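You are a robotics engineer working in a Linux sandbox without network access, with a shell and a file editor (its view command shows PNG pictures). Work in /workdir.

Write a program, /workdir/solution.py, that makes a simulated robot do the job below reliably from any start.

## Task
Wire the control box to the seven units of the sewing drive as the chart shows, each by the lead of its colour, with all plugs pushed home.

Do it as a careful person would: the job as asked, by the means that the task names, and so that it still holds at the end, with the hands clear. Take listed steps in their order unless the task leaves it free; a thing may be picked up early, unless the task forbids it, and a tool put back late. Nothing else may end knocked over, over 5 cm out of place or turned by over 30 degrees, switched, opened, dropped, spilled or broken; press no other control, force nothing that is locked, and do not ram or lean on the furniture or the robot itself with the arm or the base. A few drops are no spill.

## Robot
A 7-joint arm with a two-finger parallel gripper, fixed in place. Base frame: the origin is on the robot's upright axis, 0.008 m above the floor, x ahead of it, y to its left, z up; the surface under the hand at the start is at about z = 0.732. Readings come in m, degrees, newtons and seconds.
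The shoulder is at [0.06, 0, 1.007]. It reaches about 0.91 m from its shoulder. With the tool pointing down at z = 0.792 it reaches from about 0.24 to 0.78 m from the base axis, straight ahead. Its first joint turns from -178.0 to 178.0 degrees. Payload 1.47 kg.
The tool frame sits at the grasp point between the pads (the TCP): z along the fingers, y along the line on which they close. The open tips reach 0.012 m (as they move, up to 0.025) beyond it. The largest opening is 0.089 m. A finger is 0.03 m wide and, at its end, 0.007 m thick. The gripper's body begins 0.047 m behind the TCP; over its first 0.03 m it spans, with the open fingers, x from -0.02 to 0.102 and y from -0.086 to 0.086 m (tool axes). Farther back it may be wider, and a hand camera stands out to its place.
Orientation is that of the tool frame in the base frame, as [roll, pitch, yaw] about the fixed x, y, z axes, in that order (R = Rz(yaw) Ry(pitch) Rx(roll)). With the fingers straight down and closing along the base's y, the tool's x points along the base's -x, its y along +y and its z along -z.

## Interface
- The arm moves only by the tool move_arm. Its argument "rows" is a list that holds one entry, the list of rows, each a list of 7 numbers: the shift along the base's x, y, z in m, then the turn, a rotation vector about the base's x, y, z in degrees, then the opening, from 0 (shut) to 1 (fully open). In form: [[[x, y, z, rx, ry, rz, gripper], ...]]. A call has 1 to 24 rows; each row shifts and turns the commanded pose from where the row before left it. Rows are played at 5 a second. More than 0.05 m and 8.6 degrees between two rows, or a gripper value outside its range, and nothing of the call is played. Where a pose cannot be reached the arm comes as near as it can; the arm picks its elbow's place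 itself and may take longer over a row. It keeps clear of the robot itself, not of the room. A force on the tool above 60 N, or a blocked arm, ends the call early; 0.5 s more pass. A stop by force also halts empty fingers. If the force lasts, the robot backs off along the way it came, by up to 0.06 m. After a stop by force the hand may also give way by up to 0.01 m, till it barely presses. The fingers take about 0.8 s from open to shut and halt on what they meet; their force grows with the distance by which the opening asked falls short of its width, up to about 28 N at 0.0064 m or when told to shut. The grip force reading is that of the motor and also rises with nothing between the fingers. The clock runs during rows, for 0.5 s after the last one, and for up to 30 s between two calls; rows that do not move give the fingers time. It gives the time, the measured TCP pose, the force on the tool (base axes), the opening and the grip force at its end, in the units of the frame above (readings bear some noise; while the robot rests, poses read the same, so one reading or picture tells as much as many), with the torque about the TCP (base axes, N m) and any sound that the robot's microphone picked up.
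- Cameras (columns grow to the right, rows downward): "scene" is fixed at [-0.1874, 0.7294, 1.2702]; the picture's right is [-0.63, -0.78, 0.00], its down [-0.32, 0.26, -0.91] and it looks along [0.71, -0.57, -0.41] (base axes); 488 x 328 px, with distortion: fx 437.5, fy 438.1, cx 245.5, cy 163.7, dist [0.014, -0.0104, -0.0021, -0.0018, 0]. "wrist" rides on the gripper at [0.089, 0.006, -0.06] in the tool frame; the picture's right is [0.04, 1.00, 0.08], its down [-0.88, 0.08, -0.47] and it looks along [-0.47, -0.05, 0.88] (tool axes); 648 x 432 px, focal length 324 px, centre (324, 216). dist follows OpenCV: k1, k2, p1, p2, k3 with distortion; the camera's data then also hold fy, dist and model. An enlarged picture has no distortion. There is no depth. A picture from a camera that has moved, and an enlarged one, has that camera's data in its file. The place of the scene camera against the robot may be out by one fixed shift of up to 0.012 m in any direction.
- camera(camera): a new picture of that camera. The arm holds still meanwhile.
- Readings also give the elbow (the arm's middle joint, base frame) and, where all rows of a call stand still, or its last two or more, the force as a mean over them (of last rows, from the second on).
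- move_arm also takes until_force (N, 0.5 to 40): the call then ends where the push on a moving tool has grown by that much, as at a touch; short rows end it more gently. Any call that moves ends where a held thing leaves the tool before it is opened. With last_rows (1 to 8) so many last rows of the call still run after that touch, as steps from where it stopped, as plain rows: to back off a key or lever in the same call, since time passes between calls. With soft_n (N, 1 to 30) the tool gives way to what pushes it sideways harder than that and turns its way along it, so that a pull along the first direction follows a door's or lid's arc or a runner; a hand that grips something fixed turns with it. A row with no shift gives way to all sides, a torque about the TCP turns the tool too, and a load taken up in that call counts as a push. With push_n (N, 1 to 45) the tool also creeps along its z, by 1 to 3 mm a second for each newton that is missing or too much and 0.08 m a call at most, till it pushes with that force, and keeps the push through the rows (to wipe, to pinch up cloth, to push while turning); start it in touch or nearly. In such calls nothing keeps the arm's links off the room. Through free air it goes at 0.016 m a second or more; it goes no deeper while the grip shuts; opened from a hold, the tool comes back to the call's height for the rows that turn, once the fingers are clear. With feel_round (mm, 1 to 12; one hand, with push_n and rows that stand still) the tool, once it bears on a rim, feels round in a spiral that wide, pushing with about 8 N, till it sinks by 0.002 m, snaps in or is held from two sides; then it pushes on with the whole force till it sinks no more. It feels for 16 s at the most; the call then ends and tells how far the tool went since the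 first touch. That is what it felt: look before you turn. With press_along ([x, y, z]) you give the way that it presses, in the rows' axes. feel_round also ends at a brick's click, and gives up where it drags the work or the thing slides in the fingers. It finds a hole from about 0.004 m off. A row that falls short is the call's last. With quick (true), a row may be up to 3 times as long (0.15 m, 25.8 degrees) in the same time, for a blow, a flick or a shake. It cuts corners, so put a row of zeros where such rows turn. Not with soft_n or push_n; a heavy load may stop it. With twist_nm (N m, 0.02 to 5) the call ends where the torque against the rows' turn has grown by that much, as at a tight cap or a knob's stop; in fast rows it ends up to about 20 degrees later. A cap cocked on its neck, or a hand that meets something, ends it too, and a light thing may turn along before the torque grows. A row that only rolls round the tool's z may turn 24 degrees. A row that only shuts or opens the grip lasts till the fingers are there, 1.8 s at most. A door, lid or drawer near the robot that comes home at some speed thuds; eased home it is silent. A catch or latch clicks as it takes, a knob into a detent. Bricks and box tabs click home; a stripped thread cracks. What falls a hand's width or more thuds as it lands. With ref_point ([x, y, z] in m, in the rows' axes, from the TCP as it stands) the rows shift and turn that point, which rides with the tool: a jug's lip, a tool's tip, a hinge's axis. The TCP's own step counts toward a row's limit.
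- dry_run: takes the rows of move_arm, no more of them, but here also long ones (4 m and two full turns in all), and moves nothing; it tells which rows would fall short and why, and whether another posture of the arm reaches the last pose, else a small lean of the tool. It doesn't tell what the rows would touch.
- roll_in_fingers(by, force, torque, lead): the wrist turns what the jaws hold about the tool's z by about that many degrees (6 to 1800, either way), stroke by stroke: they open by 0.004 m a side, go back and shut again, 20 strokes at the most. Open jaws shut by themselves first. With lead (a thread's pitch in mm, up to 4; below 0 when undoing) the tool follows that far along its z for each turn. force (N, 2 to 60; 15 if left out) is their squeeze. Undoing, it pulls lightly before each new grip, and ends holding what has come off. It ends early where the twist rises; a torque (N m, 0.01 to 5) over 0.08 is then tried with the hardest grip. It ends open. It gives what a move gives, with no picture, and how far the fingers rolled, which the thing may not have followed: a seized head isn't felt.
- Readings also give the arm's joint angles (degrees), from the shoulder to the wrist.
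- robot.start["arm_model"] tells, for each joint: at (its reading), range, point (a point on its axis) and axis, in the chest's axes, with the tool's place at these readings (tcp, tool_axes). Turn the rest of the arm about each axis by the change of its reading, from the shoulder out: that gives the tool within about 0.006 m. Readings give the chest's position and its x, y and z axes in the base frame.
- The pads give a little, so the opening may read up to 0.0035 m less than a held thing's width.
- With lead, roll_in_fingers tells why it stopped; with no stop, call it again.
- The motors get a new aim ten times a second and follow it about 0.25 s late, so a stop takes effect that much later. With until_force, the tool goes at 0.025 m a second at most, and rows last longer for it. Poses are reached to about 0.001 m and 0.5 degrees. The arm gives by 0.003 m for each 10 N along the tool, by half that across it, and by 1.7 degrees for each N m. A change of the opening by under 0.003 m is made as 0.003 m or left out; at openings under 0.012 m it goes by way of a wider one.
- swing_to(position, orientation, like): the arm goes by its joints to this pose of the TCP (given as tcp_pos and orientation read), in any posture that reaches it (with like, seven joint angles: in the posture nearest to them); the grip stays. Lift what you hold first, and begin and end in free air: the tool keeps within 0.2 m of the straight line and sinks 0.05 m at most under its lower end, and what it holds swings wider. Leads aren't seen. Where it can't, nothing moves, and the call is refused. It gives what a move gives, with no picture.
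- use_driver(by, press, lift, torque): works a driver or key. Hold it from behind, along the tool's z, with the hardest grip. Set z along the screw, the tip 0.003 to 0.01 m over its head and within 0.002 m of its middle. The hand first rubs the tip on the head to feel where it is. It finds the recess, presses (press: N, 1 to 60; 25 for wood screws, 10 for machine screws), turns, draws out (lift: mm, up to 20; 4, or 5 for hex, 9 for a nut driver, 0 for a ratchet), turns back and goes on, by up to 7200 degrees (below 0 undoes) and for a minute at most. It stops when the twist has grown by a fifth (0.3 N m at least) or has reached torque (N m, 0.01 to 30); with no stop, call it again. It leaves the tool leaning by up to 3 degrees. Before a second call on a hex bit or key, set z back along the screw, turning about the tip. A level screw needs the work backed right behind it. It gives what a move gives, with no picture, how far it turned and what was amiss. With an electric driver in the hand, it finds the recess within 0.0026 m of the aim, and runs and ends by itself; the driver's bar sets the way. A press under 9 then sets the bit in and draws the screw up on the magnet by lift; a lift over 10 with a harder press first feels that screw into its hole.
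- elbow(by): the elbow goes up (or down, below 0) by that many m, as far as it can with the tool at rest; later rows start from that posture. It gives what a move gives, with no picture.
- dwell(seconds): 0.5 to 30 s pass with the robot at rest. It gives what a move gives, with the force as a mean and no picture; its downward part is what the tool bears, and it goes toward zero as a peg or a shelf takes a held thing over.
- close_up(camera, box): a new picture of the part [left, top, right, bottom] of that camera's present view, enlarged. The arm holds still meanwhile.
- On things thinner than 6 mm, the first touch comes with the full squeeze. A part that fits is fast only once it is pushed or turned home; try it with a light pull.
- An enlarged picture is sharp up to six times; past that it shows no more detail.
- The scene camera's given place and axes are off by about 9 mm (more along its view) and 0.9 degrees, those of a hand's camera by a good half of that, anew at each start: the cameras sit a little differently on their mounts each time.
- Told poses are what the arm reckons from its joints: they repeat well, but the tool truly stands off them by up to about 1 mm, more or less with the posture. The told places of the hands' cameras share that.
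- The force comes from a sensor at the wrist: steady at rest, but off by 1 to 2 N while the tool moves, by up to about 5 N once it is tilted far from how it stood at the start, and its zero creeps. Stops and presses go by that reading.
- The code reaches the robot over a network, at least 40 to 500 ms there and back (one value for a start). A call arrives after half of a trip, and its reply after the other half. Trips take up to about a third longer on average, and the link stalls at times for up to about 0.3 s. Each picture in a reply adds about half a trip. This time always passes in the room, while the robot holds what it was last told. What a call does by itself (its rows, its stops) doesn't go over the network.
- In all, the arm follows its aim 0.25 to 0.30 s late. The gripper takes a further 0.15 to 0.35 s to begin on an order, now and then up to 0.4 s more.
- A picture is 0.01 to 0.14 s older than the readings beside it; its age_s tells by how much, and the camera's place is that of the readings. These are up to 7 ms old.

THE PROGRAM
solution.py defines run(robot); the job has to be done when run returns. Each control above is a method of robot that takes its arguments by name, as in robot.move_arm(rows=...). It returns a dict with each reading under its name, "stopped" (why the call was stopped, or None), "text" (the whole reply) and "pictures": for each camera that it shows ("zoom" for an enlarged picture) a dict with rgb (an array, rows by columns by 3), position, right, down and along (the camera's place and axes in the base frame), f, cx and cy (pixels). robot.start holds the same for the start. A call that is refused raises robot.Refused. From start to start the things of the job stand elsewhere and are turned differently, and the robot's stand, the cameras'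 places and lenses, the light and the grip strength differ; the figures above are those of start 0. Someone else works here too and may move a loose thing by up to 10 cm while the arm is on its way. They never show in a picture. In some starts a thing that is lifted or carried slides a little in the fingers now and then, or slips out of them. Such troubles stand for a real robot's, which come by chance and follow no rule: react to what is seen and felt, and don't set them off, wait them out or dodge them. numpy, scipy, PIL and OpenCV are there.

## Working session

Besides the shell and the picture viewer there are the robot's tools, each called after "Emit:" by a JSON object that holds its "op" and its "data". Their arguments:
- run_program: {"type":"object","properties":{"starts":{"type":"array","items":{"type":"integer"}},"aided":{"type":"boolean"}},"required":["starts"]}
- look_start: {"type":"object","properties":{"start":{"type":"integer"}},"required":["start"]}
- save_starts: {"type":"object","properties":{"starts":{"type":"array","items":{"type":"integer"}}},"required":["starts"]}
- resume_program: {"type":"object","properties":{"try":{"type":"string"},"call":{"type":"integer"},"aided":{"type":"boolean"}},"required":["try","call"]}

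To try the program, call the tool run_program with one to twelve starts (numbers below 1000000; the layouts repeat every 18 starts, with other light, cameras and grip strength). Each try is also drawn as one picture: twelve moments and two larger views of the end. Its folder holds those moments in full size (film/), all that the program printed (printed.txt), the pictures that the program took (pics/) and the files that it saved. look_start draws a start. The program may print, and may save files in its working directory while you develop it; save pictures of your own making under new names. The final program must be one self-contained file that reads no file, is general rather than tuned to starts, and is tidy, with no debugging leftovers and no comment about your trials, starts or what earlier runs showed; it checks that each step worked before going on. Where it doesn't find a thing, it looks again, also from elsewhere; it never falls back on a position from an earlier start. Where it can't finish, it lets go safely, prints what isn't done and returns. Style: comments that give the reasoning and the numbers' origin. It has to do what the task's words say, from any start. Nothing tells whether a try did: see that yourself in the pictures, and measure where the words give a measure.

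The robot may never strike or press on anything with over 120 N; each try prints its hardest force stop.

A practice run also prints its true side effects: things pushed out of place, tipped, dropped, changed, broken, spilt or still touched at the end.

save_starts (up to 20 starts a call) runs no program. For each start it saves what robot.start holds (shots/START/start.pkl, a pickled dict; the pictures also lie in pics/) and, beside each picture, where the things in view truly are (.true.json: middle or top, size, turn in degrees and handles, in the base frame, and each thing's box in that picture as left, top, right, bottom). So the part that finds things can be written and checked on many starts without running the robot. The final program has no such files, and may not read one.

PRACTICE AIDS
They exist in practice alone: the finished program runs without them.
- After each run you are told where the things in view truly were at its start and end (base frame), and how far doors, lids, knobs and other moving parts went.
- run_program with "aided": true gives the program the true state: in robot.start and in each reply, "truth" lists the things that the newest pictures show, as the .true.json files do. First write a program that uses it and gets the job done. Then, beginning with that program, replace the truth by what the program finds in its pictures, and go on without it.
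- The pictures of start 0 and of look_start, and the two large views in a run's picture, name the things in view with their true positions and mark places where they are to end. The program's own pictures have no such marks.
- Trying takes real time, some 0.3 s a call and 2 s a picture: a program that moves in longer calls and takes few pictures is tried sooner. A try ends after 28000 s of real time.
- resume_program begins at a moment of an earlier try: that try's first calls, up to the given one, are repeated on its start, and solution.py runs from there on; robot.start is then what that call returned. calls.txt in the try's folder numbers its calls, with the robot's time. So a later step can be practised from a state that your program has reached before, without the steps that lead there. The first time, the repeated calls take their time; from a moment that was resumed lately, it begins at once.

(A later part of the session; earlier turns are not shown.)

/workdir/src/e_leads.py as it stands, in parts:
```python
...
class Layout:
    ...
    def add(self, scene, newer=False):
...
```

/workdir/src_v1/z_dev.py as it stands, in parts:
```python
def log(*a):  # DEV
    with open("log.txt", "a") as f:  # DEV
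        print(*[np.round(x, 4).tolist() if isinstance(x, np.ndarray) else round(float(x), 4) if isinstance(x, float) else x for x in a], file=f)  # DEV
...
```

Emit:
{"op": "run_program", "data": {"starts": [0,1,4,6,12,13,11,5], "aided": true}}

```text
start 0: the program ran to its end; ended at 6565 s after 4288 calls; force stops 0; side effects: none; picture: runs/020_start0/film.png
truly, at the start (base frame, m): blue lead middle [0.546, 0.271, 0.735]; blue plug middle [0.523, 0.527, 0.738], turned 4.0 degrees; blue plug middle [0.571, 0.018, 0.738], turned -167.0 degrees; green lead middle [0.526, 0.038, 0.735]; green plug middle [0.55, 0.294, 0.738], turned -12.0 degrees; green plug middle [0.506, -0.219, 0.738], turned 175.0 degrees; yellow lead middle [0.336, 0.111, 0.735]; yellow plug middle [0.335, 0.359, 0.738], turned 18.0 degrees; yellow plug middle [0.323, -0.125, 0.738], turned -138.0 degrees; red lead middle [0.477, 0.101, 0.737]; red plug middle [0.438, 0.344, 0.738], turned 18.0 degrees; red plug middle [0.41, -0.131, 0.738], turned 137.0 degrees; white lead middle [0.373, 0.014, 0.735]; white plug middle [0.393, 0.269, 0.738], turned -4.0 degrees; white plug middle [0.36, -0.242, 0.738], turned 178.0 degrees; orange lead middle [0.476, 0.194, 0.735]
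truly, at the end (base frame, m): blue lead middle [0.506, 0.323, 0.747]; blue plug middle [0.563, 0.468, 0.776], turned -88.0 degrees; blue plug middle [0.575, 0.198, 0.775], turned -88.0 degrees; green lead middle [0.456, 0.19, 0.75]; green plug middle [0.572, 0.278, 0.776], turned 93.0 degrees; green plug middle [0.578, 0.163, 0.776], turned 93.0 degrees; yellow lead middle [0.451, 0.233, 0.752]; yellow plug middle [0.569, 0.363, 0.776], turned -87.0 degrees; yellow plug middle [0.579, 0.128, 0.776], turned -87.0 degrees; red lead middle [0.486, -0.018, 0.748]; red plug middle [0.578, 0.094, 0.775], turned -89.0 degrees; red plug middle [0.59, -0.171, 0.775], turned -88.0 degrees; white lead middle [0.484, -0.088, 0.749]; white plug middle [0.58, 0.059, 0.775], turned -87.0 degrees; white plug middle [0.594, -0.246, 0.775], turned -88.0 degrees; orange lead middle [0.441, 0.044, 0.742]
Not done: the orange lead is not in port 6.
Not done: the orange lead is not in the unit for port 6.

start 1: the program ran to its end; ended at 4118 s after 2212 calls; force stops 0; side effects: none; picture: runs/020_start1/film.png
truly, at the start (base frame, m): blue lead middle [0.409, 0.346, 0.742]; blue plug middle [0.485, 0.586, 0.744], turned -36.0 degrees; blue plug middle [0.427, 0.105, 0.744], turned -151.0 degrees; green lead middle [0.555, 0.265, 0.741]; green plug middle [0.579, 0.5, 0.744], turned 25.0 degrees; green plug middle [0.514, 0.023, 0.744], turned -176.0 degrees; yellow lead middle [0.358, 0.337, 0.742]; yellow plug middle [0.328, 0.574, 0.744], turned 48.0 degrees; yellow plug middle [0.309, 0.087, 0.745], turned 162.0 degrees; red lead middle [0.516, 0.172, 0.742]; red plug middle [0.578, 0.393, 0.744], turned -39.0 degrees; red plug middle [0.531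, -0.063, 0.744], turned 147.0 degrees; white lead middle [0.33, 0.233, 0.741]; white plug middle [0.328, 0.488, 0.744], turned 0.0 degrees; white plug middle [0.329, -0.022, 0.744], turned -180.0 degrees; orange lead middle [0.429, 0.265, 0.743]
truly, at the end (base frame, m): blue lead middle [0.432, 0.295, 0.748]; blue plug middle [0.503, 0.536, 0.746], turned -94.0 degrees; blue plug middle [0.36, 0.056, 0.746], turned -126.0 degrees; green lead middle [0.481, 0.364, 0.755]; green plug middle [0.611, 0.443, 0.781], turned -96.0 degrees; green plug middle [0.598, 0.326, 0.781], turned -96.0 degrees; yellow lead middle [0.523, 0.365, 0.769]; yellow plug middle [0.621, 0.527, 0.781], turned 84.0 degrees; yellow plug middle [0.594, 0.293, 0.781], turned -96.0 degrees; red lead middle [0.475, 0.175, 0.753]; red plug middle [0.588, 0.26, 0.78], turned -97.0 degrees; red plug middle [0.558, -0.003, 0.78], turned -99.0 degrees; white lead middle [0.468, 0.109, 0.762]; white plug middle [0.584, 0.226, 0.78], turned -97.0 degrees; white plug middle [0.55, -0.078, 0.78], turned -98.0 degrees; orange lead middle [0.455, 0.178, 0.758]
Not done: the blue lead is not in port 1.
Not done: the blue lead is not in the unit for port 1.

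start 4: the program ran to its end; ended at 7588 s after 4644 calls; force stops 0; side effects: none; picture: runs/020_start4/film.png
truly, at the start (base frame, m): blue lead middle [0.315, 0.451, 0.743]; blue plug middle [0.124, 0.61, 0.746], turned 72.0 degrees; blue plug middle [0.444, 0.237, 0.746], turned -159.0 degrees; green lead middle [0.428, 0.407, 0.743]; green plug middle [0.265, 0.608, 0.746], turned 39.0 degrees; green plug middle [0.588, 0.203, 0.746], turned -142.0 degrees; yellow lead middle [0.208, 0.32, 0.745]; yellow plug middle [0.039, 0.488, 0.746], turned 79.0 degrees; yellow plug middle [0.348, 0.126, 0.746], turned -106.0 degrees; red lead middle [0.329, 0.397, 0.744]; red plug middle [0.118, 0.54, 0.746], turned 58.0 degrees; red plug middle [0.502, 0.216, 0.746], turned -149.0 degrees; white lead middle [0.279, 0.159, 0.742]; white plug middle [0.13, 0.344, 0.746], turned 66.0 degrees; white plug middle [0.434, -0.012, 0.746], turned -108.0 degrees; orange lead middle [0.371, 0.328, 0.745]
truly, at the end (base frame, m): blue lead middle [0.259, 0.506, 0.758]; blue plug middle [0.24, 0.698, 0.784], turned -52.0 degrees; blue plug middle [0.406, 0.485, 0.784], turned -51.0 degrees; green lead middle [0.274, 0.321, 0.747]; green plug middle [0.25, 0.504, 0.746], turned 170.0 degrees; green plug middle [0.336, 0.393, 0.747], turned 177.0 degrees; yellow lead middle [0.237, 0.43, 0.756]; yellow plug middle [0.305, 0.615, 0.784], turned 129.0 degrees; yellow plug middle [0.382, 0.364, 0.747], turned 121.0 degrees; red lead middle [0.434, 0.187, 0.749]; red plug middle [0.396, 0.35, 0.747], turned -52.0 degrees; red plug middle [0.625, 0.035, 0.746], turned -112.0 degrees; white lead middle [0.434, 0.116, 0.746]; white plug middle [0.417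, 0.322, 0.746], turned -26.0 degrees; white plug middle [0.608, 0.075, 0.747], turned -53.0 degrees; orange lead middle [0.374, 0.215, 0.752]
Not done: the green lead is not in port 2.
Not done: the green lead is not in the unit for port 2.
Not done: the yellow lead is not in port 3.
Not done: the red lead is not in port 4.
Not done: the red lead is not in the unit for port 4.
Not done: the white lead is not in port 5.
Not done: the white lead is not in the unit for port 5.
Not done: the orange lead is not in port 6.
Not done: the orange lead is not in the unit for port 6.
Not done: the purple lead is not in port 7.
Not done: the purple lead is not in the unit for port 7.

start 6: the program ran to its end; ended at 5829 s after 3893 calls; force stops 0; side effects: none; picture: runs/020_start6/film.png
truly, at the start (base frame, m): blue lead middle [0.405, 0.38, 0.743]; blue plug middle [0.299, 0.61, 0.746], turned 25.0 degrees; blue plug middle [0.579, 0.211, 0.746], turned -106.0 degrees; green lead middle [0.486, 0.4, 0.743]; green plug middle [0.352, 0.601, 0.746], turned 14.0 degrees; green plug middle [0.62, 0.203, 0.746], turned -175.0 degrees; yellow lead middle [0.29, 0.378, 0.745]; yellow plug middle [0.131, 0.579, 0.746], turned 44.0 degrees; yellow plug middle [0.434, 0.165, 0.747], turned -152.0 degrees; red lead middle [0.398, 0.306, 0.744]; red plug middle [0.612, 0.175, 0.746], turned -110.0 degrees; white lead middle [0.451, 0.19, 0.745]; white plug middle [0.238, 0.323, 0.746], turned 53.0 degrees; white plug middle [0.671, 0.089, 0.746], turned -91.0 degrees; orange lead middle [0.377, 0.409, 0.746]; orange plug middle [0.238, 0.618, 0.746], turned 43.0 degrees
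truly, at the end (base frame, m): blue lead middle [0.342, 0.51, 0.761]; blue plug middle [0.306, 0.7, 0.783], turned -49.0 degrees; blue plug middle [0.478, 0.487, 0.783], turned -50.0 degrees; green lead middle [0.391, 0.406, 0.757]; green plug middle [0.425, 0.552, 0.782], turned -51.0 degrees; green plug middle [0.5, 0.461, 0.782], turned -51.0 degrees; yellow lead middle [0.378, 0.43, 0.761]; yellow plug middle [0.372, 0.619, 0.782], turned -50.0 degrees; yellow plug middle [0.517, 0.432, 0.782], turned -50.0 degrees; red lead middle [0.505, 0.203, 0.751]; red plug middle [0.54, 0.408, 0.782], turned -52.0 degrees; red plug middle [0.631, 0.139, 0.747], turned -39.0 degrees; white lead middle [0.532, 0.178, 0.746]; white plug middle [0.379, 0.374, 0.746], turned 28.0 degrees; white plug middle [0.724, 0.074, 0.746], turned -68.0 degrees; orange lead middle [0.453, 0.31, 0.757]
Not done: the yellow lead is not in port 3.
Not done: the red lead is not in the unit for port 4.
Not done: the white lead is not in port 5.
Not done: the white lead is not in the unit for port 5.
Not done: the orange lead is not in port 6.
Not done: the orange lead is not in the unit for port 6.

start 12: the program ran to its end; ended at 6918 s after 4974 calls; force stops 0; side effects: none; picture: runs/020_start12/film.png
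truly, at the start (base frame, m): blue lead middle [0.198, 0.525, 0.74]; blue plug middle [0.022, 0.712, 0.743], turned 43.0 degrees; blue plug middle [0.371, 0.335, 0.743], turned -137.0 degrees; green lead middle [0.35, 0.556, 0.74]; green plug middle [0.49, 0.363, 0.743], turned 168.0 degrees; yellow lead middle [0.184, 0.428, 0.74]; yellow plug middle [-0.011, 0.579, 0.743], turned 58.0 degrees; yellow plug middle [0.351, 0.264, 0.743], turned -84.0 degrees; red lead middle [0.283, 0.466, 0.741]; red plug middle [0.092, 0.588, 0.743], turned 95.0 degrees; red plug middle [0.455, 0.29, 0.743], turned -123.0 degrees; white lead middle [0.24, 0.301, 0.74]; white plug middle [0.077, 0.492, 0.743], turned 27.0 degrees; white plug middle [0.396, 0.105, 0.743], turned -161.0 degrees; orange lead middle [0.294, 0.498, 0.74]; orange plug middle [0.115, 0.678, 0.743], turned 62.0 degrees
truly, at the end (base frame, m): blue lead middle [0.177, 0.591, 0.749]; blue plug middle [0.19, 0.802, 0.779], turned -48.0 degrees; blue plug middle [0.303, 0.534, 0.745], turned -49.0 degrees; green lead middle [0.327, 0.569, 0.76]; green plug middle [0.314, 0.659, 0.779], turned -50.0 degrees; green plug middle [0.391, 0.568, 0.779], turned -48.0 degrees; yellow lead middle [0.25, 0.549, 0.751]; yellow plug middle [0.259, 0.723, 0.779], turned -50.0 degrees; yellow plug middle [0.392, 0.367, 0.743], turned -110.0 degrees; red lead middle [0.364, 0.336, 0.741]; red plug middle [0.388, 0.461, 0.743], turned -29.0 degrees; red plug middle [0.533, 0.252, 0.747], turned -59.0 degrees; white lead middle [0.393, 0.249, 0.744]; white plug middle [0.38, 0.43, 0.745], turned -47.0 degrees; white plug middle [0.595, 0.185, 0.743], turned -84.0 degrees; orange lead middle [0.291, 0.403, 0.743]
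Not done: the blue lead is not in port 1.
Not done: the yellow lead is not in port 3.
Not done: the red lead is not in port 4.
Not done: the red lead is not in the unit for port 4.
Not done: the white lead is not in port 5.
Not done: the white lead is not in the unit for port 5.
Not done: the orange lead is not in port 6.
Not done: the orange lead is not in the unit for port 6.

start 13: the program ran to its end; ended at 5107 s after 3270 calls; force stops 0; side effects: drive red lead a on the floor; drive red lead b on the floor; drive white lead a on the floor; drive white lead b on the floor; picture: runs/020_start13/film.png
truly, at the start (base frame, m): blue lead middle [0.212, 0.512, 0.749]; blue plug middle [0.091, 0.723, 0.752], turned 1.0 degrees; blue plug middle [0.401, 0.345, 0.752], turned -114.0 degrees; green lead middle [0.388, 0.49, 0.749]; green plug middle [0.254, 0.699, 0.752], turned 43.0 degrees; green plug middle [0.564, 0.356, 0.752], turned -79.0 degrees; yellow lead middle [0.212, 0.409, 0.75]; yellow plug middle [0.031, 0.583, 0.752], turned 38.0 degrees; yellow plug middle [0.335, 0.19, 0.752], turned -162.0 degrees; red lead middle [0.403, 0.399, 0.749]; red plug middle [0.262, 0.612, 0.752], turned 34.0 degrees; red plug middle [0.551, 0.198, 0.752], turned -125.0 degrees; white lead middle [0.307, 0.281, 0.749]; white plug middle [0.114, 0.442, 0.752], turned 68.0 degrees; white plug middle [0.472, 0.09, 0.752], turned -125.0 degrees; orange lead middle [0.282, 0.547, 0.75]
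truly, at the end (base frame, m): blue lead middle [0.162, 0.617, 0.764]; blue plug middle [0.153, 0.791, 0.789], turned -45.0 degrees; blue plug middle [0.346, 0.599, 0.789], turned -44.0 degrees; green lead middle [0.344, 0.501, 0.775]; green plug middle [0.288, 0.657, 0.789], turned -45.0 degrees; green plug middle [0.37, 0.575, 0.789], turned -45.0 degrees; yellow lead middle [0.255, 0.532, 0.765]; yellow plug middle [0.228, 0.717, 0.789], turned -45.0 degrees; yellow plug middle [0.394, 0.551, 0.789], turned -45.0 degrees; orange lead middle [0.383, 0.432, 0.763]; orange plug middle [0.418, 0.411, 0.757], turned -1.0 degrees; orange plug middle [0.547, 0.394, 0.789], turned -46.0 degrees; purple lead middle [0.52, 0.308, 0.764]; purple plug middle [0.49, 0.453, 0.789], turned -47.0 degrees; purple plug middle [0.715, 0.23, 0.789], turned -47.0 degrees
Not done: the red lead is not in port 4.
Not done: the red lead is not in the unit for port 4.
Not done: the white lead is not in port 5.
Not done: the white lead is not in the unit for port 5.
Not done: the orange lead is not in port 6.

start 11: the program ran to its end; ended at 6030 s after 3984 calls; force stops 0; side effects: none; picture: runs/020_start11/film.png
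truly, at the start (base frame, m): blue lead middle [0.207, 0.506, 0.754]; blue plug middle [0.029, 0.656, 0.755], turned 17.0 degrees; blue plug middle [0.438, 0.424, 0.755], turned -123.0 degrees; green lead middle [0.313, 0.438, 0.754]; green plug middle [0.111, 0.593, 0.755], turned 45.0 degrees; green plug middle [0.481, 0.264, 0.755], turned -177.0 degrees; yellow lead middle [0.122, 0.358, 0.753]; yellow plug middle [-0.081, 0.471, 0.755], turned 94.0 degrees; yellow plug middle [0.288, 0.174, 0.755], turned -117.0 degrees; red lead middle [0.304, 0.433, 0.754]; red plug middle [0.165, 0.642, 0.755], turned 55.0 degrees; red plug middle [0.448, 0.224, 0.755], turned -156.0 degrees; white lead middle [0.245, 0.256, 0.752]; white plug middle [0.036, 0.402, 0.755], turned 55.0 degrees; white plug middle [0.452, 0.107, 0.755], turned -125.0 degrees; orange lead middle [0.23, 0.481, 0.753]
truly, at the end (base frame, m): blue lead middle [0.089, 0.593, 0.769]; blue plug middle [0.026, 0.772, 0.791], turned -39.0 degrees; blue plug middle [0.235, 0.594, 0.791], turned -40.0 degrees; green lead middle [0.179, 0.458, 0.759]; green plug middle [0.105, 0.556, 0.755], turned 15.0 degrees; green plug middle [0.26, 0.573, 0.791], turned -40.0 degrees; yellow lead middle [0.141, 0.522, 0.772]; yellow plug middle [0.106, 0.705, 0.791], turned 140.0 degrees; yellow plug middle [0.285, 0.55, 0.791], turned 140.0 degrees; red lead middle [0.268, 0.339, 0.762]; red plug middle [0.309, 0.528, 0.791], turned 137.0 degrees; red plug middle [0.402, 0.26, 0.756], turned 153.0 degrees; white lead middle [0.296, 0.289, 0.761]; white plug middle [0.23, 0.512, 0.758], turned -40.0 degrees; white plug middle [0.442, 0.103, 0.755], turned -115.0 degrees; orange lead middle [0.223, 0.318,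 0.764]
Not done: the green lead is not in the unit for port 2.
Not done: the red lead is not in the unit for port 4.
Not done: the white lead is not in port 5.
Not done: the white lead is not in the unit for port 5.
Not done: the orange lead is not in port 6.
Not done: the orange lead is not in the unit for port 6.

start 5: the program ran to its end; ended at 5633 s after 3488 calls; force stops 0; side effects: none; picture: runs/020_start5/film.png
truly, at the start (base frame, m): blue lead middle [0.425, 0.229, 0.739]; blue plug middle [0.521, 0.459, 0.741], turned -28.0 degrees; blue plug middle [0.394, -0.019, 0.741], turned 174.0 degrees; green lead middle [0.527, 0.122, 0.739]; green plug middle [0.514, 0.365, 0.741], turned 10.0 degrees; green plug middle [0.562, -0.126, 0.741], turned -171.0 degrees; yellow lead middle [0.374, 0.284, 0.738]; yellow plug middle [0.384, 0.542, 0.741], turned -3.0 degrees; yellow plug middle [0.36, 0.027, 0.741], turned 177.0 degrees; red lead middle [0.548, 0.005, 0.738]; red plug middle [0.589, 0.253, 0.741], turned -9.0 degrees; white lead middle [0.298, 0.054, 0.738]; white plug middle [0.302, 0.296, 0.741], turned -23.0 degrees; orange lead middle [0.476, 0.261, 0.738]; orange plug middle [0.476, 0.502, 0.741], turned -26.0 degrees; orange plug middle [0.528, 0.013, 0.741], turned -171.0 degrees
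truly, at the end (base frame, m): blue lead middle [0.524, 0.323, 0.76]; blue plug middle [0.606, 0.51, 0.777], turned -91.0 degrees; blue plug middle [0.589, 0.237, 0.777], turned -91.0 degrees; green lead middle [0.414, 0.14, 0.739]; green plug middle [0.496, 0.147, 0.741], turned -171.0 degrees; green plug middle [0.351, -0.071, 0.741], turned 151.0 degrees; yellow lead middle [0.477, 0.291, 0.755]; yellow plug middle [0.6, 0.406, 0.777], turned -93.0 degrees; yellow plug middle [0.58, 0.171, 0.776], turned -98.0 degrees; red lead middle [0.364, -0.038, 0.744]; red plug middle [0.482, 0.11, 0.741], turned -42.0 degrees; red plug middle [0.43, -0.172, 0.741], turned -71.0 degrees; white lead middle [0.351, -0.083, 0.74]; white plug middle [0.48, 0.058, 0.741], turned -65.0 degrees; white plug middle [0.464, -0.2, 0.741], turned -81.0 degrees; orange lead middle [0.45, 0.097, 0.747]
Not done: the green lead is not in port 2.
Not done: the green lead is not in the unit for port 2.
Not done: the yellow lead is not in port 3.
Not done: the red lead is not in port 4.
Not done: the red lead is not in the unit for port 4.
Not done: the white lead is not in port 5.
Not done: the white lead is not in the unit for port 5.
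Not done: the orange lead is not in port 6.
Not done: the orange lead is not in the unit for port 6.
Not done: the purple lead is not in the unit for port 7.
```

```bash
cd /workdir; grep -v '^    \|^stock\|^close\|^plan\|^seated' runs/020_start4/log.txt | cut -c1-260 | sed -n 12,90p
```

```text
adjust [25, 24, 12, 6, 7, 7, 7, 24, 13, 8] [3.3949, 6.9041, -9.2189, 6.8258, 8.9657, -2.9939] 0.658
===== 71.4 the unit for port 2 green
take 7 -12 False height 0.0005 width 0.0116 wanted 0.0116
plug in the unit for port 2 green [0.0198, -0.0, 0.0267] 7 0.0
held green [0.24, -0.71, 0.0] -0.5 0.7355
profile 15.0:-0(-0,0) 13.1:-0(-0,-1) 12.2:2(-1,-0) 11.2:4(-1,0) 11.2:4(-1,0) 11.2:5(-1,-0) 10.8:5(-0,-0) [-0.2, 10.8, -0.3]
profile 15.3:-0(-0,0) 13.8:1(-0,-0) 13.1:3(-0,-1) 11.9:3(0,-1) 10.8:5(-0,1) [0.2, 10.8, 0.9]
profile 14.6:0(0,-0) 14.5:3(-0,0) 14.4:6(-1,1) 14.4:6(-1,1) 14.4:4(1,-0) [0.5, 14.4, -2.2]
profile 14.5:-0(-0,-0) 14.2:4(-1,1) 14.1:5(-1,2) 12.2:2(-2,0) 11.6:3(-2,1) 11.3:4(-1,1) 11.1:5(-1,0) 10.9:5(-0,0) [0.0, 10.9, 1.1]
profile 14.6:-0(-0,-0) 14.4:2(0,0) 14.3:6(-0,2) 14.3:6(-0,2) 14.2:6(0,1) [-1.6, 14.2, 0.6]
profile 14.8:-0(-0,-0) 13.4:0(-1,-1) 11.8:2(-0,-1) 11.2:4(-0,-1) 10.8:5(-0,0) [-0.0, 10.8, 2.6]
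profile 14.7:-0(-0,0) 14.2:3(-1,1) 14.2:5(-1,1) 14.1:6(-1,1) 14.1:6(-1,1) [0.4, 14.1, -3.5]
profile 14.7:-0(-0,-0) 14.3:2(-1,0) 14.1:4(-1,0) 14.0:6(-0,1) 14.0:6(-0,1) [2.2, 14.0, 1.6]
profile 14.9:-0(0,0) 13.6:0(0,1) 11.9:2(1,1) 11.3:4(0,2) 11.1:5(0,2) 11.1:4(1,1) 10.6:6(0,2) [-0.5, 10.6, 2.4]
profile 14.6:0(0,0) 14.2:3(-1,1) 14.1:5(-1,1) 14.0:6(-0,1) 14.0:6(-0,1) [2.4, 14.0, -1.7]
profile 15.0:0(-0,-0) 14.1:3(-1,1) 14.0:4(-1,0) 14.0:6(-0,1) 14.0:6(-0,1) [-1.4, 14.0, -1.8]
profile 14.6:-0(-0,0) 12.8:0(-0,-1) 12.0:1(-1,-1) 11.6:3(-1,-1) 10.6:5(-1,1) [-0.4, 10.6, 4.9]
profile 14.6:0(0,0) 13.8:3(1,0) 13.7:6(-0,2) 13.7:6(-0,2) 13.7:5(0,0) [0.3, 13.7, -5.0]
===== 267.6 port 2 green
take 7 16 False height 0.0002 width 0.0112 wanted 0.0116
plug in port 2 green [0.0205, -0.0, 0.0273] 7 0.0
held green [0.72, -0.33, 0.5] -0.5 0.7221
profile 14.8:0(0,-0) 13.4:0(0,0) 12.4:1(-1,-1) 11.2:4(-0,0) 10.8:6(-0,1) [0.1, 10.8, -0.3]
profile 14.9:0(0,0) 13.6:2(-1,-1) 11.7:2(0,0) 11.5:4(-0,1) 11.2:4(0,0) 11.2:4(0,0) 10.9:6(-1,1) [-0.1, 10.9, 1.4]
profile 14.9:0(0,-0) 14.4:4(-1,1) 14.4:5(-0,1) 14.4:5(-0,0) 14.4:5(-0,0) [0.4, 14.4, -2.3]
profile 14.7:0(0,0) 14.4:4(-0,1) 14.3:5(0,1) 14.3:5(0,1) 14.3:8(-0,2) [2.0, 14.3, -1.0]
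profile 14.9:0(0,0) 13.5:2(1,1) 12.0:2(1,1) 11.6:4(1,1) 11.6:4(0,2) 10.8:6(-0,1) [-0.9, 10.8, 0.6]
profile 14.6:0(0,0) 13.9:2(-1,-1) 11.9:2(-0,-1) 11.3:4(-1,1) 11.2:4(-1,1) 10.7:5(-0,0) [-0.6, 10.7, 3.5]
profile 14.7:-0(0,0) 14.1:2(0,0) 14.0:6(-0,2) 14.0:5(0,0) 14.0:5(0,1) [0.5, 14.0, -3.5]
profile 14.7:-0(0,0) 14.0:2(0,0) 13.8:5(0,1) 13.7:5(0,1) 13.8:7(-1,1) [2.6, 13.8, 1.7]
profile 14.3:-0(0,0) 13.8:3(-0,0) 13.7:5(-0,1) 13.7:5(-0,1) 13.7:6(-1,1) [-0.9, 13.7, 1.2]
profile 14.3:-0(0,0) 13.8:2(0,0) 14.0:6(0,2) 14.0:5(1,0) 13.8:7(-1,1) [3.2, 13.8, -1.8]
profile 14.3:-0(0,0) 13.9:2(0,1) 13.8:6(0,2) 13.7:6(-1,1) 13.8:5(0,0) [-0.9, 13.8, -1.0]
profile 14.2:-0(0,0) 13.3:1(-1,0) 12.8:3(-1,0) 11.1:3(-2,1) 11.0:3(-1,-0) 9.9:5(-1,1) [-0.3, 9.9, 5.7]
profile 14.7:0(0,0) 13.7:1(0,0) 13.6:3(-0,0) 13.5:6(-1,2) 13.5:6(1,1) 13.3:5(-0,0) [0.9, 13.3, -4.9]
===== 477.4 the unit for port 4 red
take 7 0 False height 0.0009 width 0.0116 wanted 0.0116
plug in the unit for port 4 red [0.0205, 0.0, 0.0243] 7 0.0
held red [0.28, -0.54, -0.5] 0.5 0.6831
profile 10.4:0(-0,-0) 9.8:2(-0,-0) 9.0:4(0,1) 8.6:5(-0,0) 8.6:5(-0,0) 8.6:5(-0,0) [0.4, 8.6, -0.3]
profile 10.7:-0(-0,-0) 9.6:3(0,0) 9.6:3(0,-0) 9.2:5(-0,0) 9.1:5(-0,0) 8.6:6(0,0) [-0.3, 8.6, 0.4]
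profile 10.3:0(-0,-0) 9.8:3(0,0) 9.6:6(1,3) 9.5:5(1,1) 9.6:6(0,1) [0.3, 9.6, -1.8]
profile 10.3:0(-0,-0) 9.9:3(-0,0) 9.3:4(-0,1) 8.9:6(-0,1) 8.9:4(-1,-0) 8.7:6(-0,1) 8.7:6(-0,1) 8.5:8(-0,0) [0.7, 8.5, -0.1]
profile 10.5:0(-0,0) 9.9:2(-0,-0) 9.2:5(1,1) 8.9:6(1,1) 8.9:5(1,0) [-1.2, 8.9, -0.1]
profile 10.5:1(-0,-1) 10.5:4(-0,0) 10.3:4(0,-0) 9.9:5(-0,-1) 9.9:5(-0,-1) [0.5, 9.9, 2.2]
profile 10.6:-0(-0,-0) 10.4:3(0,1) 10.4:5(0,1) 10.4:5(0,1) 10.4:6(0,1) [0.4, 10.4, -3.8]
profile 10.5:-0(-0,0) 10.4:3(-0,-0) 9.8:4(-1,-0) 9.4:4(-0,-0) 9.1:5(-1,0) [1.0, 9.1, 0.7]
profile 10.4:-0(0,-0) 9.7:2(-0,-0) 9.0:5(1,0) 8.9:6(0,-0) 8.9:6(0,0) [-0.7, 8.9, 0.9]
profile 10.5:0(-0,-0) 10.0:3(0,1) 9.6:5(-0,1) 9.6:4(-1,-0) 9.2:6(-1,1) 9.2:6(-1,1) 9.1:5(0,1) [0.3, 9.1, -1.3]
profile 10.6:-0(-0,0) 10.0:3(0,1) 9.9:6(1,2) 9.7:5(1,1) 9.5:5(1,1) [-1.1, 9.5, -1.3]
profile 10.4:0(-0,-0) 10.4:5(0,1) 10.4:5(0,1) 10.3:6(0,1) [0.2, 10.3, 5.3]
profile 10.5:-0(0,0) 10.3:4(0,0) 10.2:5(0,1) 10.2:5(0,1) 10.1:5(-0,-0) [-0.3, 10.1, -6.2]
===== 677.9 port 4 red
by cord 4 [0.1355, 0.1613, 0.0022] [-0.0787, 0.0617, 0.0] [0.0953, 0.1956, 0.006] -43.5511 0.025
take 0 0 False height 0.001 width 0.0032 wanted 0.0075
by cord 5 [0.0665, 0.2248, 0.0022] [0.0792, -0.0113, 0.0] [0.1334, 0.1811, 0.006] -60.0 0.017
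take 0 0 False height 0.0007 width 0.0032 wanted 0.0075
by body 114 [0.1169, 0.1748, 0.006] -20.0 0.025
take 0 0 True height 0.0092 width 0.0 wanted 0.0116
===== 777.6 the unit for port 6 orange
by body 4 [-0.21, 0.1139, 0.006] 20.0 0.0272
take 0 0 False height 0.001 width 0.0116 wanted 0.0116
take 7 0 False height 0.0009 width 0.0116 wanted 0.0116
plug in the unit for port 6 orange [0.0205, -0.0, 0.0243] 7 0.0
held orange [0.64, -0.5, 0.0] 0.0 0.6963
profile 10.6:0(0,0) 9.4:1(-0,-0) 8.4:3(0,1) 7.7:5(0,1) 7.7:4(-0,-0) 7.5:5(1,1) 7.4:6(0,1) 7.4:6(0,1) [-0.2, 7.4, -0.7]
profile 10.3:0(-0,0) 9.6:1(0,0) 9.6:3(0,-0) 8.3:4(0,-0) 7.9:5(0,0) 7.8:5(0,-1) 7.8:5(0,-0) [-0.5, 7.8, 0.3]
profile 10.6:0(0,0) 9.5:1(-0,-0) 8.8:5(0,1) 8.7:3(-0,-0) 8.6:6(1,0) 8.6:6(1,1) 8.5:7(0,1) [0.3, 8.5, -1.5]
profile 10.3:0(-0,0) 9.6:1(0,0) 8.9:3(0,1) 8.6:5(-0,0) 8.6:5(-0,0) 7.8:5(-0,0) [0.6, 7.8, 0.1]
profile 10.5:0(0,0) 9.8:1(0,0) 8.9:4(0,1) 8.7:5(1,1) 8.2:6(1,1) 8.2:6(1,1) [-0.9, 8.2, 0.0]
profile 10.4:0(-0,0) 9.9:3(-0,0) 9.8:5(1,1) 9.8:5(1,1) 9.8:6(0,1) [0.1, 9.8, 3.6]
profile 10.8:0(0,0) 9.8:3(1,1) 9.7:6(1,3) 9.4:3(0,0) 9.4:8(0,3) 9.0:6(0,1) 8.7:3(-0,-0) 8.5:7(0,1) 8.5:7(-0,1) 8.5:7(-0,1) [0.3, 8.5, -1.2]
profile 10.2:0(-0,-0) 9.7:3(-1,-0) 9.1:4(-0,-1) 8.9:5(-1,-0) 8.5:5(-1,-0) [0.4, 8.5, 0.7]
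profile 10.7:0(0,-0) 9.8:2(-0,-0) 8.9:4(1,-0) 8.6:5(1,-0) 8.5:5(1,-0) [-0.8, 8.5, 0.8]
profile 10.9:0(0,0) 9.8:1(0,0) 8.9:4(-0,1) 8.8:4(-1,0) 8.3:6(0,1) [0.4, 8.3, -1.2]
profile 10.7:0(0,0) 9.3:1(-0,-0) 8.9:6(1,2) 8.4:3(0,-0) 8.4:7(1,2) 8.3:6(1,1) 8.3:6(1,0) [-0.9, 8.3, -1.2]
profile 10.5:0(0,0) 10.0:2(1,0) 9.9:8(1,2) 9.9:5(-0,-0) 9.8:6(0,1) [-0.1, 9.8, 5.4]
profile 10.6:-0(0,0) 9.9:2(-1,0) 9.8:5(1,1) 9.7:6(-0,1) 9.7:6(-0,1) [-0.3, 9.7, -5.6]
===== 1009.0 port 6 orange
```

```bash
cd /workdir
cat > prof.py <<'E'
import sys,glob,re
for run in sorted(glob.glob('/workdir/runs/'+sys.argv[1])):
    L=[l.rstrip() for l in open(run+'/log.txt') if not l.startswith('    ')]
    print(run)
    seen=set()
    for i,l in enumerate(L):
        if l.startswith('plug in'):
            name=l.split('[')[0]
            if name in seen: continue
            seen.add(name)
            j=i+1;pr=[]
            while j<len(L) and not L[j].startswith(('=====','plug in','seated')):
                pr.append(L[j]);j+=1
            ps=[p for p in pr if p.startswith('profile')]
            res=[p for p in pr if p.startswith('RESULT')]
            held=[p for p in pr if p.startswith('held')]
            print(' ',name[8:],held[0][5:] if held else '',len(ps),'REAR' if 'REAR PUSH' in pr else '',res[0].split()[-1] if res else '-')
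            for p in (ps[:1]+ps[-1:] if res and 'REAR PUSH' not in pr else ps[:1]): print('      ',p[8:][:230])
E
python3 prof.py '020_start[01]'
```

```text
/workdir/runs/020_start0
  the unit for port 1 blue  blue [1.28, 0.0, -0.5] -0.5 0.7009 2  True
       14.4:0(0,-0) 12.9:-0(0,0) 11.6:0(-0,0) 10.8:2(0,0) 9.4:3(1,0) [0.5, 9.4, -0.2]
       7.7:3(0,0) 7.2:4(0,0) 6.6:6(-1,1) 6.2:7(-1,0) 5.6:9(-2,1) 5.1:11(-2,2) 3.5:9(-0,1) 1.9:9(-0,0)S 1.7:10(-1,1)S 0.5:11(-1,1)S 0.5:15(-2,2)S 0.5:15(-1,0)S [0.5, 0.5, 0.1]
  port 1 blue  blue [1.56, 0.46, -1.0] 1.5 0.6728 2  True
       14.7:0(0,-0) 13.4:0(0,-0) 12.0:0(0,-0) 10.8:2(-0,0) 9.7:3(-1,1) [0.5, 9.7, 0.0]
       7.8:3(0,0) 6.8:4(-0,1) 6.4:6(-0,1) 6.0:8(-1,1) 5.5:9(-0,2) 4.6:11(-1,2) 3.1:11(-0,0) 1.8:11(-0,1)S 1.4:11(1,-0)S 0.8:13(-1,1)S 0.7:17(-1,2)S 0.7:18(-0,3)S [0.3, 0.7, 0.4]
  the unit for port 2 green  green [-1.04, 0.5, 1.0] -0.5 0.6923 2  True
       15.3:0(-0,-0) 13.5:0(-0,0) 12.4:2(1,-1) 10.7:3(2,-1) [0.1, 10.7, -0.5]
       9.7:3(0,-1) 7.6:3(-0,-1) 7.1:5(-0,0) 6.1:6(-1,1) 5.6:8(-1,1) 4.7:10(-1,1) 4.0:10(-1,1) 2.8:10(-0,1) 1.6:10(-0,1)S 0.3:11(-0,1)S 0.3:14(-1,2)S 0.2:16(-1,2)S 0.1:18(-2,2)S [0.5, 0.1, -0.5]
  port 2 green  green [0.28, 0.42, 0.5] -1.0 0.6818 2  True
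       14.7:-0(0,0) 13.3:0(0,-0) 11.3:1(0,-0) 10.4:2(-0,0) [0.0, 10.4, -0.0]
       9.2:4(-0,1) 8.2:3(0,-0) 6.5:4(-1,1) 6.3:5(0,-0) 5.4:7(-0,1) 4.7:9(-0,2) 4.3:10(-0,2) 2.9:11(-1,2) 1.8:11(-1,1) 0.3:11(0,1)S 0.1:14(-0,1)S 0.0:17(-1,2)S -0.1:17(0,2)S -0.3:18(-1,2)S [0.0, -0.3, 0.1]
  port 7 purple   0  -
  port 6 orange  orange [0.44, -0.12, -0.5] -0.5 0.7115 13  -
       9.6:-0(-0,0) 8.9:-0(-1,-0) 8.1:2(0,-0) 7.0:3(-0,-1) 6.1:6(-0,1) [-0.3, 6.1, -0.4]
  the unit for port 7 purple  purple [0.32, 0.58, 0.5] -0.5 0.7151 4 REAR True
       14.6:0(0,-0) 13.1:0(0,-0) 11.7:0(0,-0) 10.5:1(-0,0) 9.2:3(0,1) [0.0, 9.2, -0.4]
  the unit for port 6 orange  orange [-1.96, 0.13, -3.0] -7.5 0.7109 13  -
       12.2:3(0,0) 12.2:6(0,2) 12.2:6(0,2) 12.2:6(0,2) [-0.3, 12.2, -0.2]
  the unit for port 5 white  white [0.0, 0.21, -0.5] -0.5 0.6125 2  True
       10.7:0(-0,0) 9.4:0(-0,-0) 8.2:2(-0,0) 6.9:3(-0,0) 6.4:5(1,1) 6.3:4(0,-1) [0.4, 6.3, -0.5]
       5.9:6(0,0) 4.9:8(1,1) 4.1:9(0,1) 2.4:9(0,1) 2.1:9(-0,0) 0.4:9(0,0)S 0.4:13(1,1)S 0.3:16(1,3)S [0.1, 0.3, -0.4]
  port 5 white  white [-1.52, 0.33, 0.5] 0.0 0.6518 13  -
       10.4:0(0,-0) 9.2:1(-0,-0) 8.3:2(-0,-0) 7.0:3(-0,0) 6.6:4(1,-0) 5.8:6(0,2) [-0.2, 5.8, -0.7]
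  the unit for port 4 red  red [0.04, 0.37, -0.5] -0.5 0.6841 13  -
       9.9:0(0,0) 8.9:1(-0,-0) 7.9:2(0,0) 6.4:4(1,0) 6.4:3(0,-1) 5.8:6(1,2) [-0.1, 5.8, -0.4]
  port 4 red  red [-0.16, 0.04, -0.5] -0.5 0.7065 13  -
       10.5:0(-0,0) 9.1:1(-1,0) 7.8:3(0,1) 7.6:3(0,-2) 6.4:6(-0,1) 6.3:6(1,0) 6.3:5(1,0) [-0.2, 6.3, -0.7]
  the unit for port 3 yellow  yellow [-0.12, 0.33, 0.5] -0.5 0.7233 2  True
       14.6:-0(-0,-0) 13.1:-0(0,-0) 11.5:1(-0,0) 10.7:1(0,-0) [0.4, 10.7, 0.1]
       9.4:3(0,0) 7.5:3(-1,-0) 7.2:3(-1,0) 6.7:5(-0,1) 6.2:6(-0,0) 5.0:8(-1,1) 3.9:9(-1,1) 2.9:9(-1,1) 1.9:9(-1,0)S 1.0:9(0,0)S 0.5:13(-2,2)S 0.5:14(-2,2)S 0.5:15(-1,1)S 0.1:17(-2,2)S [0.2, 0.1, -0.2]
  port 3 yellow  yellow [0.2, 0.54, 0.5] 2.0 0.6968 4 REAR True
       14.5:-0(-0,0) 13.4:0(0,0) 11.9:1(1,-1) 10.6:2(-1,0) [0.2, 10.6, -0.2]
/workdir/runs/020_start1
  port 1 blue  blue [0.72, -0.13, 0.0] 1.0 0.7406 2  -
       14.2:0(-0,-0) 12.4:1(-0,-0) 11.2:0(-0,-0) 9.9:1(-0,-1) 8.5:2(-1,-0) [-0.0, 8.5, -0.8]
  the unit for port 1 blue  blue [0.36, 0.5, -3.5] 5.5 0.3486 0  -
  the unit for port 4 red  red [-0.32, 0.42, -1.0] 0.5 0.7198 2  True
       10.2:0(0,0) 8.3:0(0,0) 7.3:1(-0,-0) 5.6:3(-0,0) [0.2, 5.6, -0.1]
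       4.6:4(-0,-1) 4.2:4(-0,-0) 1.9:5(-0,2) 1.1:5(0,1) -0.3:5(-0,0)S -0.8:8(-0,1)S -0.9:10(-0,1)S -0.9:12(-1,2)S [0.1, -0.9, -0.1]
  port 4 red  red [0.0, -0.79, -1.0] 0.0 0.7405 2  True
       10.1:-0(-0,0) 8.5:-0(-0,0) 7.5:1(-1,0) 6.4:2(-0,1) 5.3:3(-0,-0) [-0.2, 5.3, -0.2]
       4.3:4(-1,0) 3.5:5(-0,1) 2.5:6(-0,1) 0.6:4(0,0)S -0.2:6(1,0)S -0.8:8(-1,-0)S -0.7:12(-3,3)S [0.1, -0.7, -0.2]
  the unit for port 2 green  green [0.0, -0.37, 0.0] -1.0 0.7428 2  True
       14.4:0(-0,-0) 12.8:0(-1,-0) 11.4:0(-0,-1) 9.6:-0(0,-0) [-0.2, 9.6, -0.3]
       8.9:1(0,0) 6.4:1(0,0) 6.0:2(-1,1) 5.3:3(-1,0) 4.4:4(-1,-1) 3.6:5(-1,1) 3.1:6(-2,1) 1.1:6(-0,-0) 0.5:6(0,-0)S -1.0:7(-1,0)S -1.0:10(-1,1)S -1.1:11(-2,1)S -1.2:13(-2,2)S [0.3, -1.2, 0.0]
  port 2 green  green [0.36, -0.04, -0.5] 0.0 0.7365 2  True
       14.3:-0(0,-0) 13.3:0(0,-0) 10.9:0(0,-0) 9.5:1(-0,-0) [0.2, 9.5, -0.2]
       9.0:2(-1,0) 7.2:2(0,-1) 5.5:3(0,-0) 4.4:4(-0,0) 3.9:5(-1,1) 2.7:6(-1,1) 2.2:6(-0,0) 0.5:6(0,0)S -0.4:6(-0,0)S -0.9:9(-1,1)S -1.3:12(-2,2)S -1.3:11(-1,0)S -1.3:13(-2,1)S [0.0, -1.3, -0.1]
  the unit for port 6 orange  orange [-0.16, 0.25, -1.5] 0.5 0.728 13  -
       10.1:0(0,0) 9.0:0(-0,-0) 7.7:2(0,-0) 6.7:4(0,-0) 6.2:4(0,1) 6.0:5(0,0) 6.0:5(0,0) [-0.0, 6.0, -0.6]
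  port 6 orange  orange [-0.64, -0.63, -0.5] 0.0 0.75 13  -
       9.7:0(-0,0) 9.0:0(0,0) 7.9:1(0,-0) 6.3:3(0,0) 5.9:6(-1,2) [0.4, 5.9, -0.2]
  the unit for port 7 purple  purple [-0.6, -0.21, 0.0] 1.0 0.7227 2  True
       14.2:0(-0,0) 12.8:-0(0,0) 11.4:-0(-0,-0) 9.6:1(0,-2) [-0.0, 9.6, -0.7]
       7.6:1(0,-1) 7.1:2(-1,0) 6.2:3(-0,1) 4.9:4(0,0) 3.9:5(0,2) 1.9:4(-0,-0) 1.5:4(-1,-0)S 0.2:5(-0,1)S 0.2:8(0,2)S [-0.1, 0.2, -0.5]
  port 7 purple  purple [0.84, -0.13, -0.5] 5.0 0.6823 2  True
       14.0:-0(-0,0) 12.1:0(0,0) 11.5:0(0,0) 9.5:1(-0,-1) [0.2, 9.5, -0.8]
       7.8:-0(-1,-3) 6.8:2(0,-0) 5.4:3(-0,1) 4.6:4(0,2) 4.3:5(0,0) 2.1:5(0,0) 1.2:6(-0,1)S -0.3:7(-1,1)S -0.3:11(-1,2)S -0.4:12(-0,2)S [0.4, -0.4, -0.6]
  the unit for port 5 white  white [-1.64, -0.12, -0.5] 0.0 0.6823 2  True
       10.5:-0(-0,0) 8.6:-0(-0,0) 7.8:0(-0,-0) 6.1:1(1,-2) 4.9:3(1,1) [-0.2, 4.9, -0.9]
       4.2:4(1,2) 2.7:4(1,0) 1.6:4(0,-1) 0.2:4(0,-1)S -0.3:8(0,2)S -0.3:9(-0,1)S -0.5:12(0,3)S [0.1, -0.5, -0.6]
  port 5 white  white [2.92, -0.04, -2.5] -0.5 0.6805 2  True
       9.7:-0(-0,0) 8.6:0(-0,0) 7.3:1(-0,0) 6.1:3(-1,-0) 4.9:3(-1,1) [-0.1, 4.9, -0.4]
       4.2:3(-0,-1) 2.9:4(-1,-0) 1.5:4(-1,-0) -0.3:4(-1,1)S -0.5:5(-0,-0)S -0.5:9(-1,2)S -0.6:10(-1,2)S -0.6:13(-1,3)S [-0.3, -0.6, -0.3]
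  port 3 yellow  yellow [-0.4, 0.12, -0.5] 3.5 0.7288 2  True
       14.4:0(-0,-0) 12.5:-0(0,-0) 11.6:-0(0,0) 10.2:-0(-0,-0) [-0.1, 10.2, -0.6]
       8.9:1(1,-1) 8.1:2(1,-1) 6.1:1(1,-1) 5.2:3(-0,0) 4.7:4(-1,0) 3.5:6(-2,1) 2.3:6(-1,1) 1.6:6(-0,0) 1.0:6(-0,-0) -0.3:6(-1,1)S -0.8:7(1,-0)S [-0.1, -0.8, -0.6]
  the unit for port 3 yellow  yellow [-0.52, -0.37, -1.0] -3.0 0.7149 2  True
       13.7:-0(-0,0) 12.8:0(0,0) 12.6:2(0,0) 11.1:2(1,-2) 9.4:3(0,-2) [0.5, 9.4, -1.7]
       7.7:2(0,-2) 6.2:3(0,-2) 5.6:5(-1,-0) 4.8:7(-2,1) 4.7:7(-1,0) 4.2:8(-1,0) 2.4:8(-1,0) 1.0:8(-0,-0)S -0.3:10(-2,0)S -0.3:12(-2,1)S -0.3:14(-2,1)S -0.3:14(-2,1)S -0.4:16(-2,2)S [0.3, -0.4, -1.3]
```

```bash
cd /workdir && for s in 4 5 12 6 11 13; do echo == $s; grep -v '^    ' runs/020_start$s/log.txt | grep -B1 '^RESULT' | grep profile | head -2 | cut -c1-330; done; grep -h RESULT runs/020_start*/log.txt | sort | uniq -c
```

```text
== 4
profile 9.9:6(-0,1) 7.5:5(-0,1) 7.3:7(0,1) 6.7:9(-0,2) 6.7:11(-0,2) 6.0:14(-1,2) 5.1:14(-1,2) 4.9:16(-1,2) 4.8:18(-1,3) 0.9:12(0,-1)S 0.6:15(0,0)S 0.6:18(-1,2)S [-0.3, 0.6, -0.5]
profile 4.0:9(3,3) 4.0:12(3,4) 3.9:15(3,5) 3.8:18(4,6) 3.7:20(5,6) 3.6:23(5,7) 3.4:26(6,8) 3.3:28(6,9) 3.3:29(5,9) 3.3:32(6,10) 3.2:35(6,11) 3.1:38(7,12) 3.0:40(6,12) 2.8:43(7,13) 2.7:45(7,15) 2.6:45(6,14) 2.6:46(7,15) [-1.6, 2.6, -1.4]
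== 5
profile 9.4:6(-1,2) 7.3:5(1,1) 7.2:8(-1,1) 6.3:9(-1,1) 6.2:10(-1,1) 5.1:12(-2,2) 5.0:14(-1,1) 5.0:16(-2,2) 4.9:18(-2,2) 4.8:20(-2,2) 4.7:20(-1,2) 1.9:18(1,-1) 0.3:17(1,-1)S 0.2:22(-3,2)S 0.2:22(-1,1)S 0.2:24(-2,1)S [0.5, 0.2, 0.4]
profile 9.4:5(-2,2) 9.4:6(-2,2) 7.1:5(-0,1) 6.9:8(-1,1) 6.4:9(-1,1) 6.3:11(-1,2) 5.6:12(-1,1) 5.5:15(-2,2) 3.4:13(-0,1) 0.5:10(0,-1)S 0.4:15(-2,2)S 0.4:15(-0,1)S 0.4:17(-1,2)S [0.1, 0.4, -0.3]
== 12
profile 7.6:3(-0,-0) 7.2:5(-0,1) 6.6:6(-1,1) 6.0:8(-2,1) 5.3:10(-2,2) 4.6:10(-1,1) 2.5:10(-1,1) 1.2:11(-0,1)S 0.6:12(-1,1)S 0.5:15(-1,1)S 0.6:18(-2,2)S [-0.0, 0.6, 0.2]
profile 7.7:3(-0,0) 7.1:5(-1,1) 6.5:6(-1,1) 6.1:9(-1,2) 5.6:9(-1,1) 5.1:12(-1,2) 4.5:13(-1,1) 2.8:13(-1,1) 1.4:12(-0,1)S 1.1:14(-0,0)S 1.0:20(-2,2)S [-0.2, 1.0, 0.9]
== 6
profile 7.4:3(-1,-1) 7.3:7(-1,0) 6.5:8(-2,1) 6.4:11(-2,2) 5.2:10(-1,0) 5.2:12(-1,1) 5.1:16(-3,2) 2.9:13(-0,1) 0.2:11(1,-0)S 0.2:17(-2,1)S [0.7, 0.2, 0.7]
profile 7.3:5(0,1) 7.1:7(-1,2) 6.2:8(0,1) 6.1:13(-1,3) 4.3:11(-1,1) 3.4:12(-1,1) 3.3:17(-1,4) 3.2:17(-0,3) 0.6:13(0,-1)S 0.5:19(-1,2)S 0.5:21(-1,2)S [0.5, 0.5, 0.3]
== 11
profile 7.7:3(-1,-0) 7.6:4(-1,0) 6.1:6(-1,1) 5.8:7(-1,1) 5.2:10(-2,2) 4.5:10(-2,2) 4.4:12(-1,1) 2.7:10(-0,0) 0.1:9(1,-0)S 0.1:12(-0,0)S 0.0:15(-2,1)S [0.1, 0.0, 0.3]
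profile 7.9:4(0,1) 7.1:4(-1,0) 6.5:6(-1,0) 5.6:9(-1,1) 5.1:10(-1,2) 4.9:11(-1,2) 4.3:13(-1,2) 3.8:15(-1,1) 2.7:16(-1,1) 0.8:15(-0,1)S 0.6:16(-0,-0)S 0.1:20(-2,3)S 0.1:20(-1,2)S 0.3:22(-1,1)S [0.1, 0.3, 0.2]
== 13
profile 4.9:7(0,1) 4.4:9(1,1) 1.3:3(-0,-2)S 0.3:5(-0,-1)S 0.0:10(0,2)S [-0.3, 0.0, -0.2]
profile 8.6:6(-1,1) 6.2:3(1,0) 6.0:7(-1,1) 5.5:8(-2,1) 5.3:10(-2,2) 5.0:12(-2,2) 4.6:13(-1,1) 4.1:16(-3,2) 4.0:16(-1,1) -0.5:11(2,-1)S -0.5:15(-0,0)S -0.7:18(-2,1)S [-0.2, -0.7, 1.2]
      6 RESULT port 1 blue True
      6 RESULT port 2 green True
      3 RESULT port 3 yellow False
      4 RESULT port 3 yellow True
      4 RESULT port 4 red True
      2 RESULT port 5 white True
      1 RESULT port 6 orange True
      7 RESULT port 7 purple True
      7 RESULT the unit for port 1 blue True
      5 RESULT the unit for port 2 green True
      8 RESULT the unit for port 3 yellow True
      2 RESULT the unit for port 4 red True
      2 RESULT the unit for port 5 white True
      2 RESULT the unit for port 6 orange True
      5 RESULT the unit for port 7 purple False
      3 RESULT the unit for port 7 purple True
```

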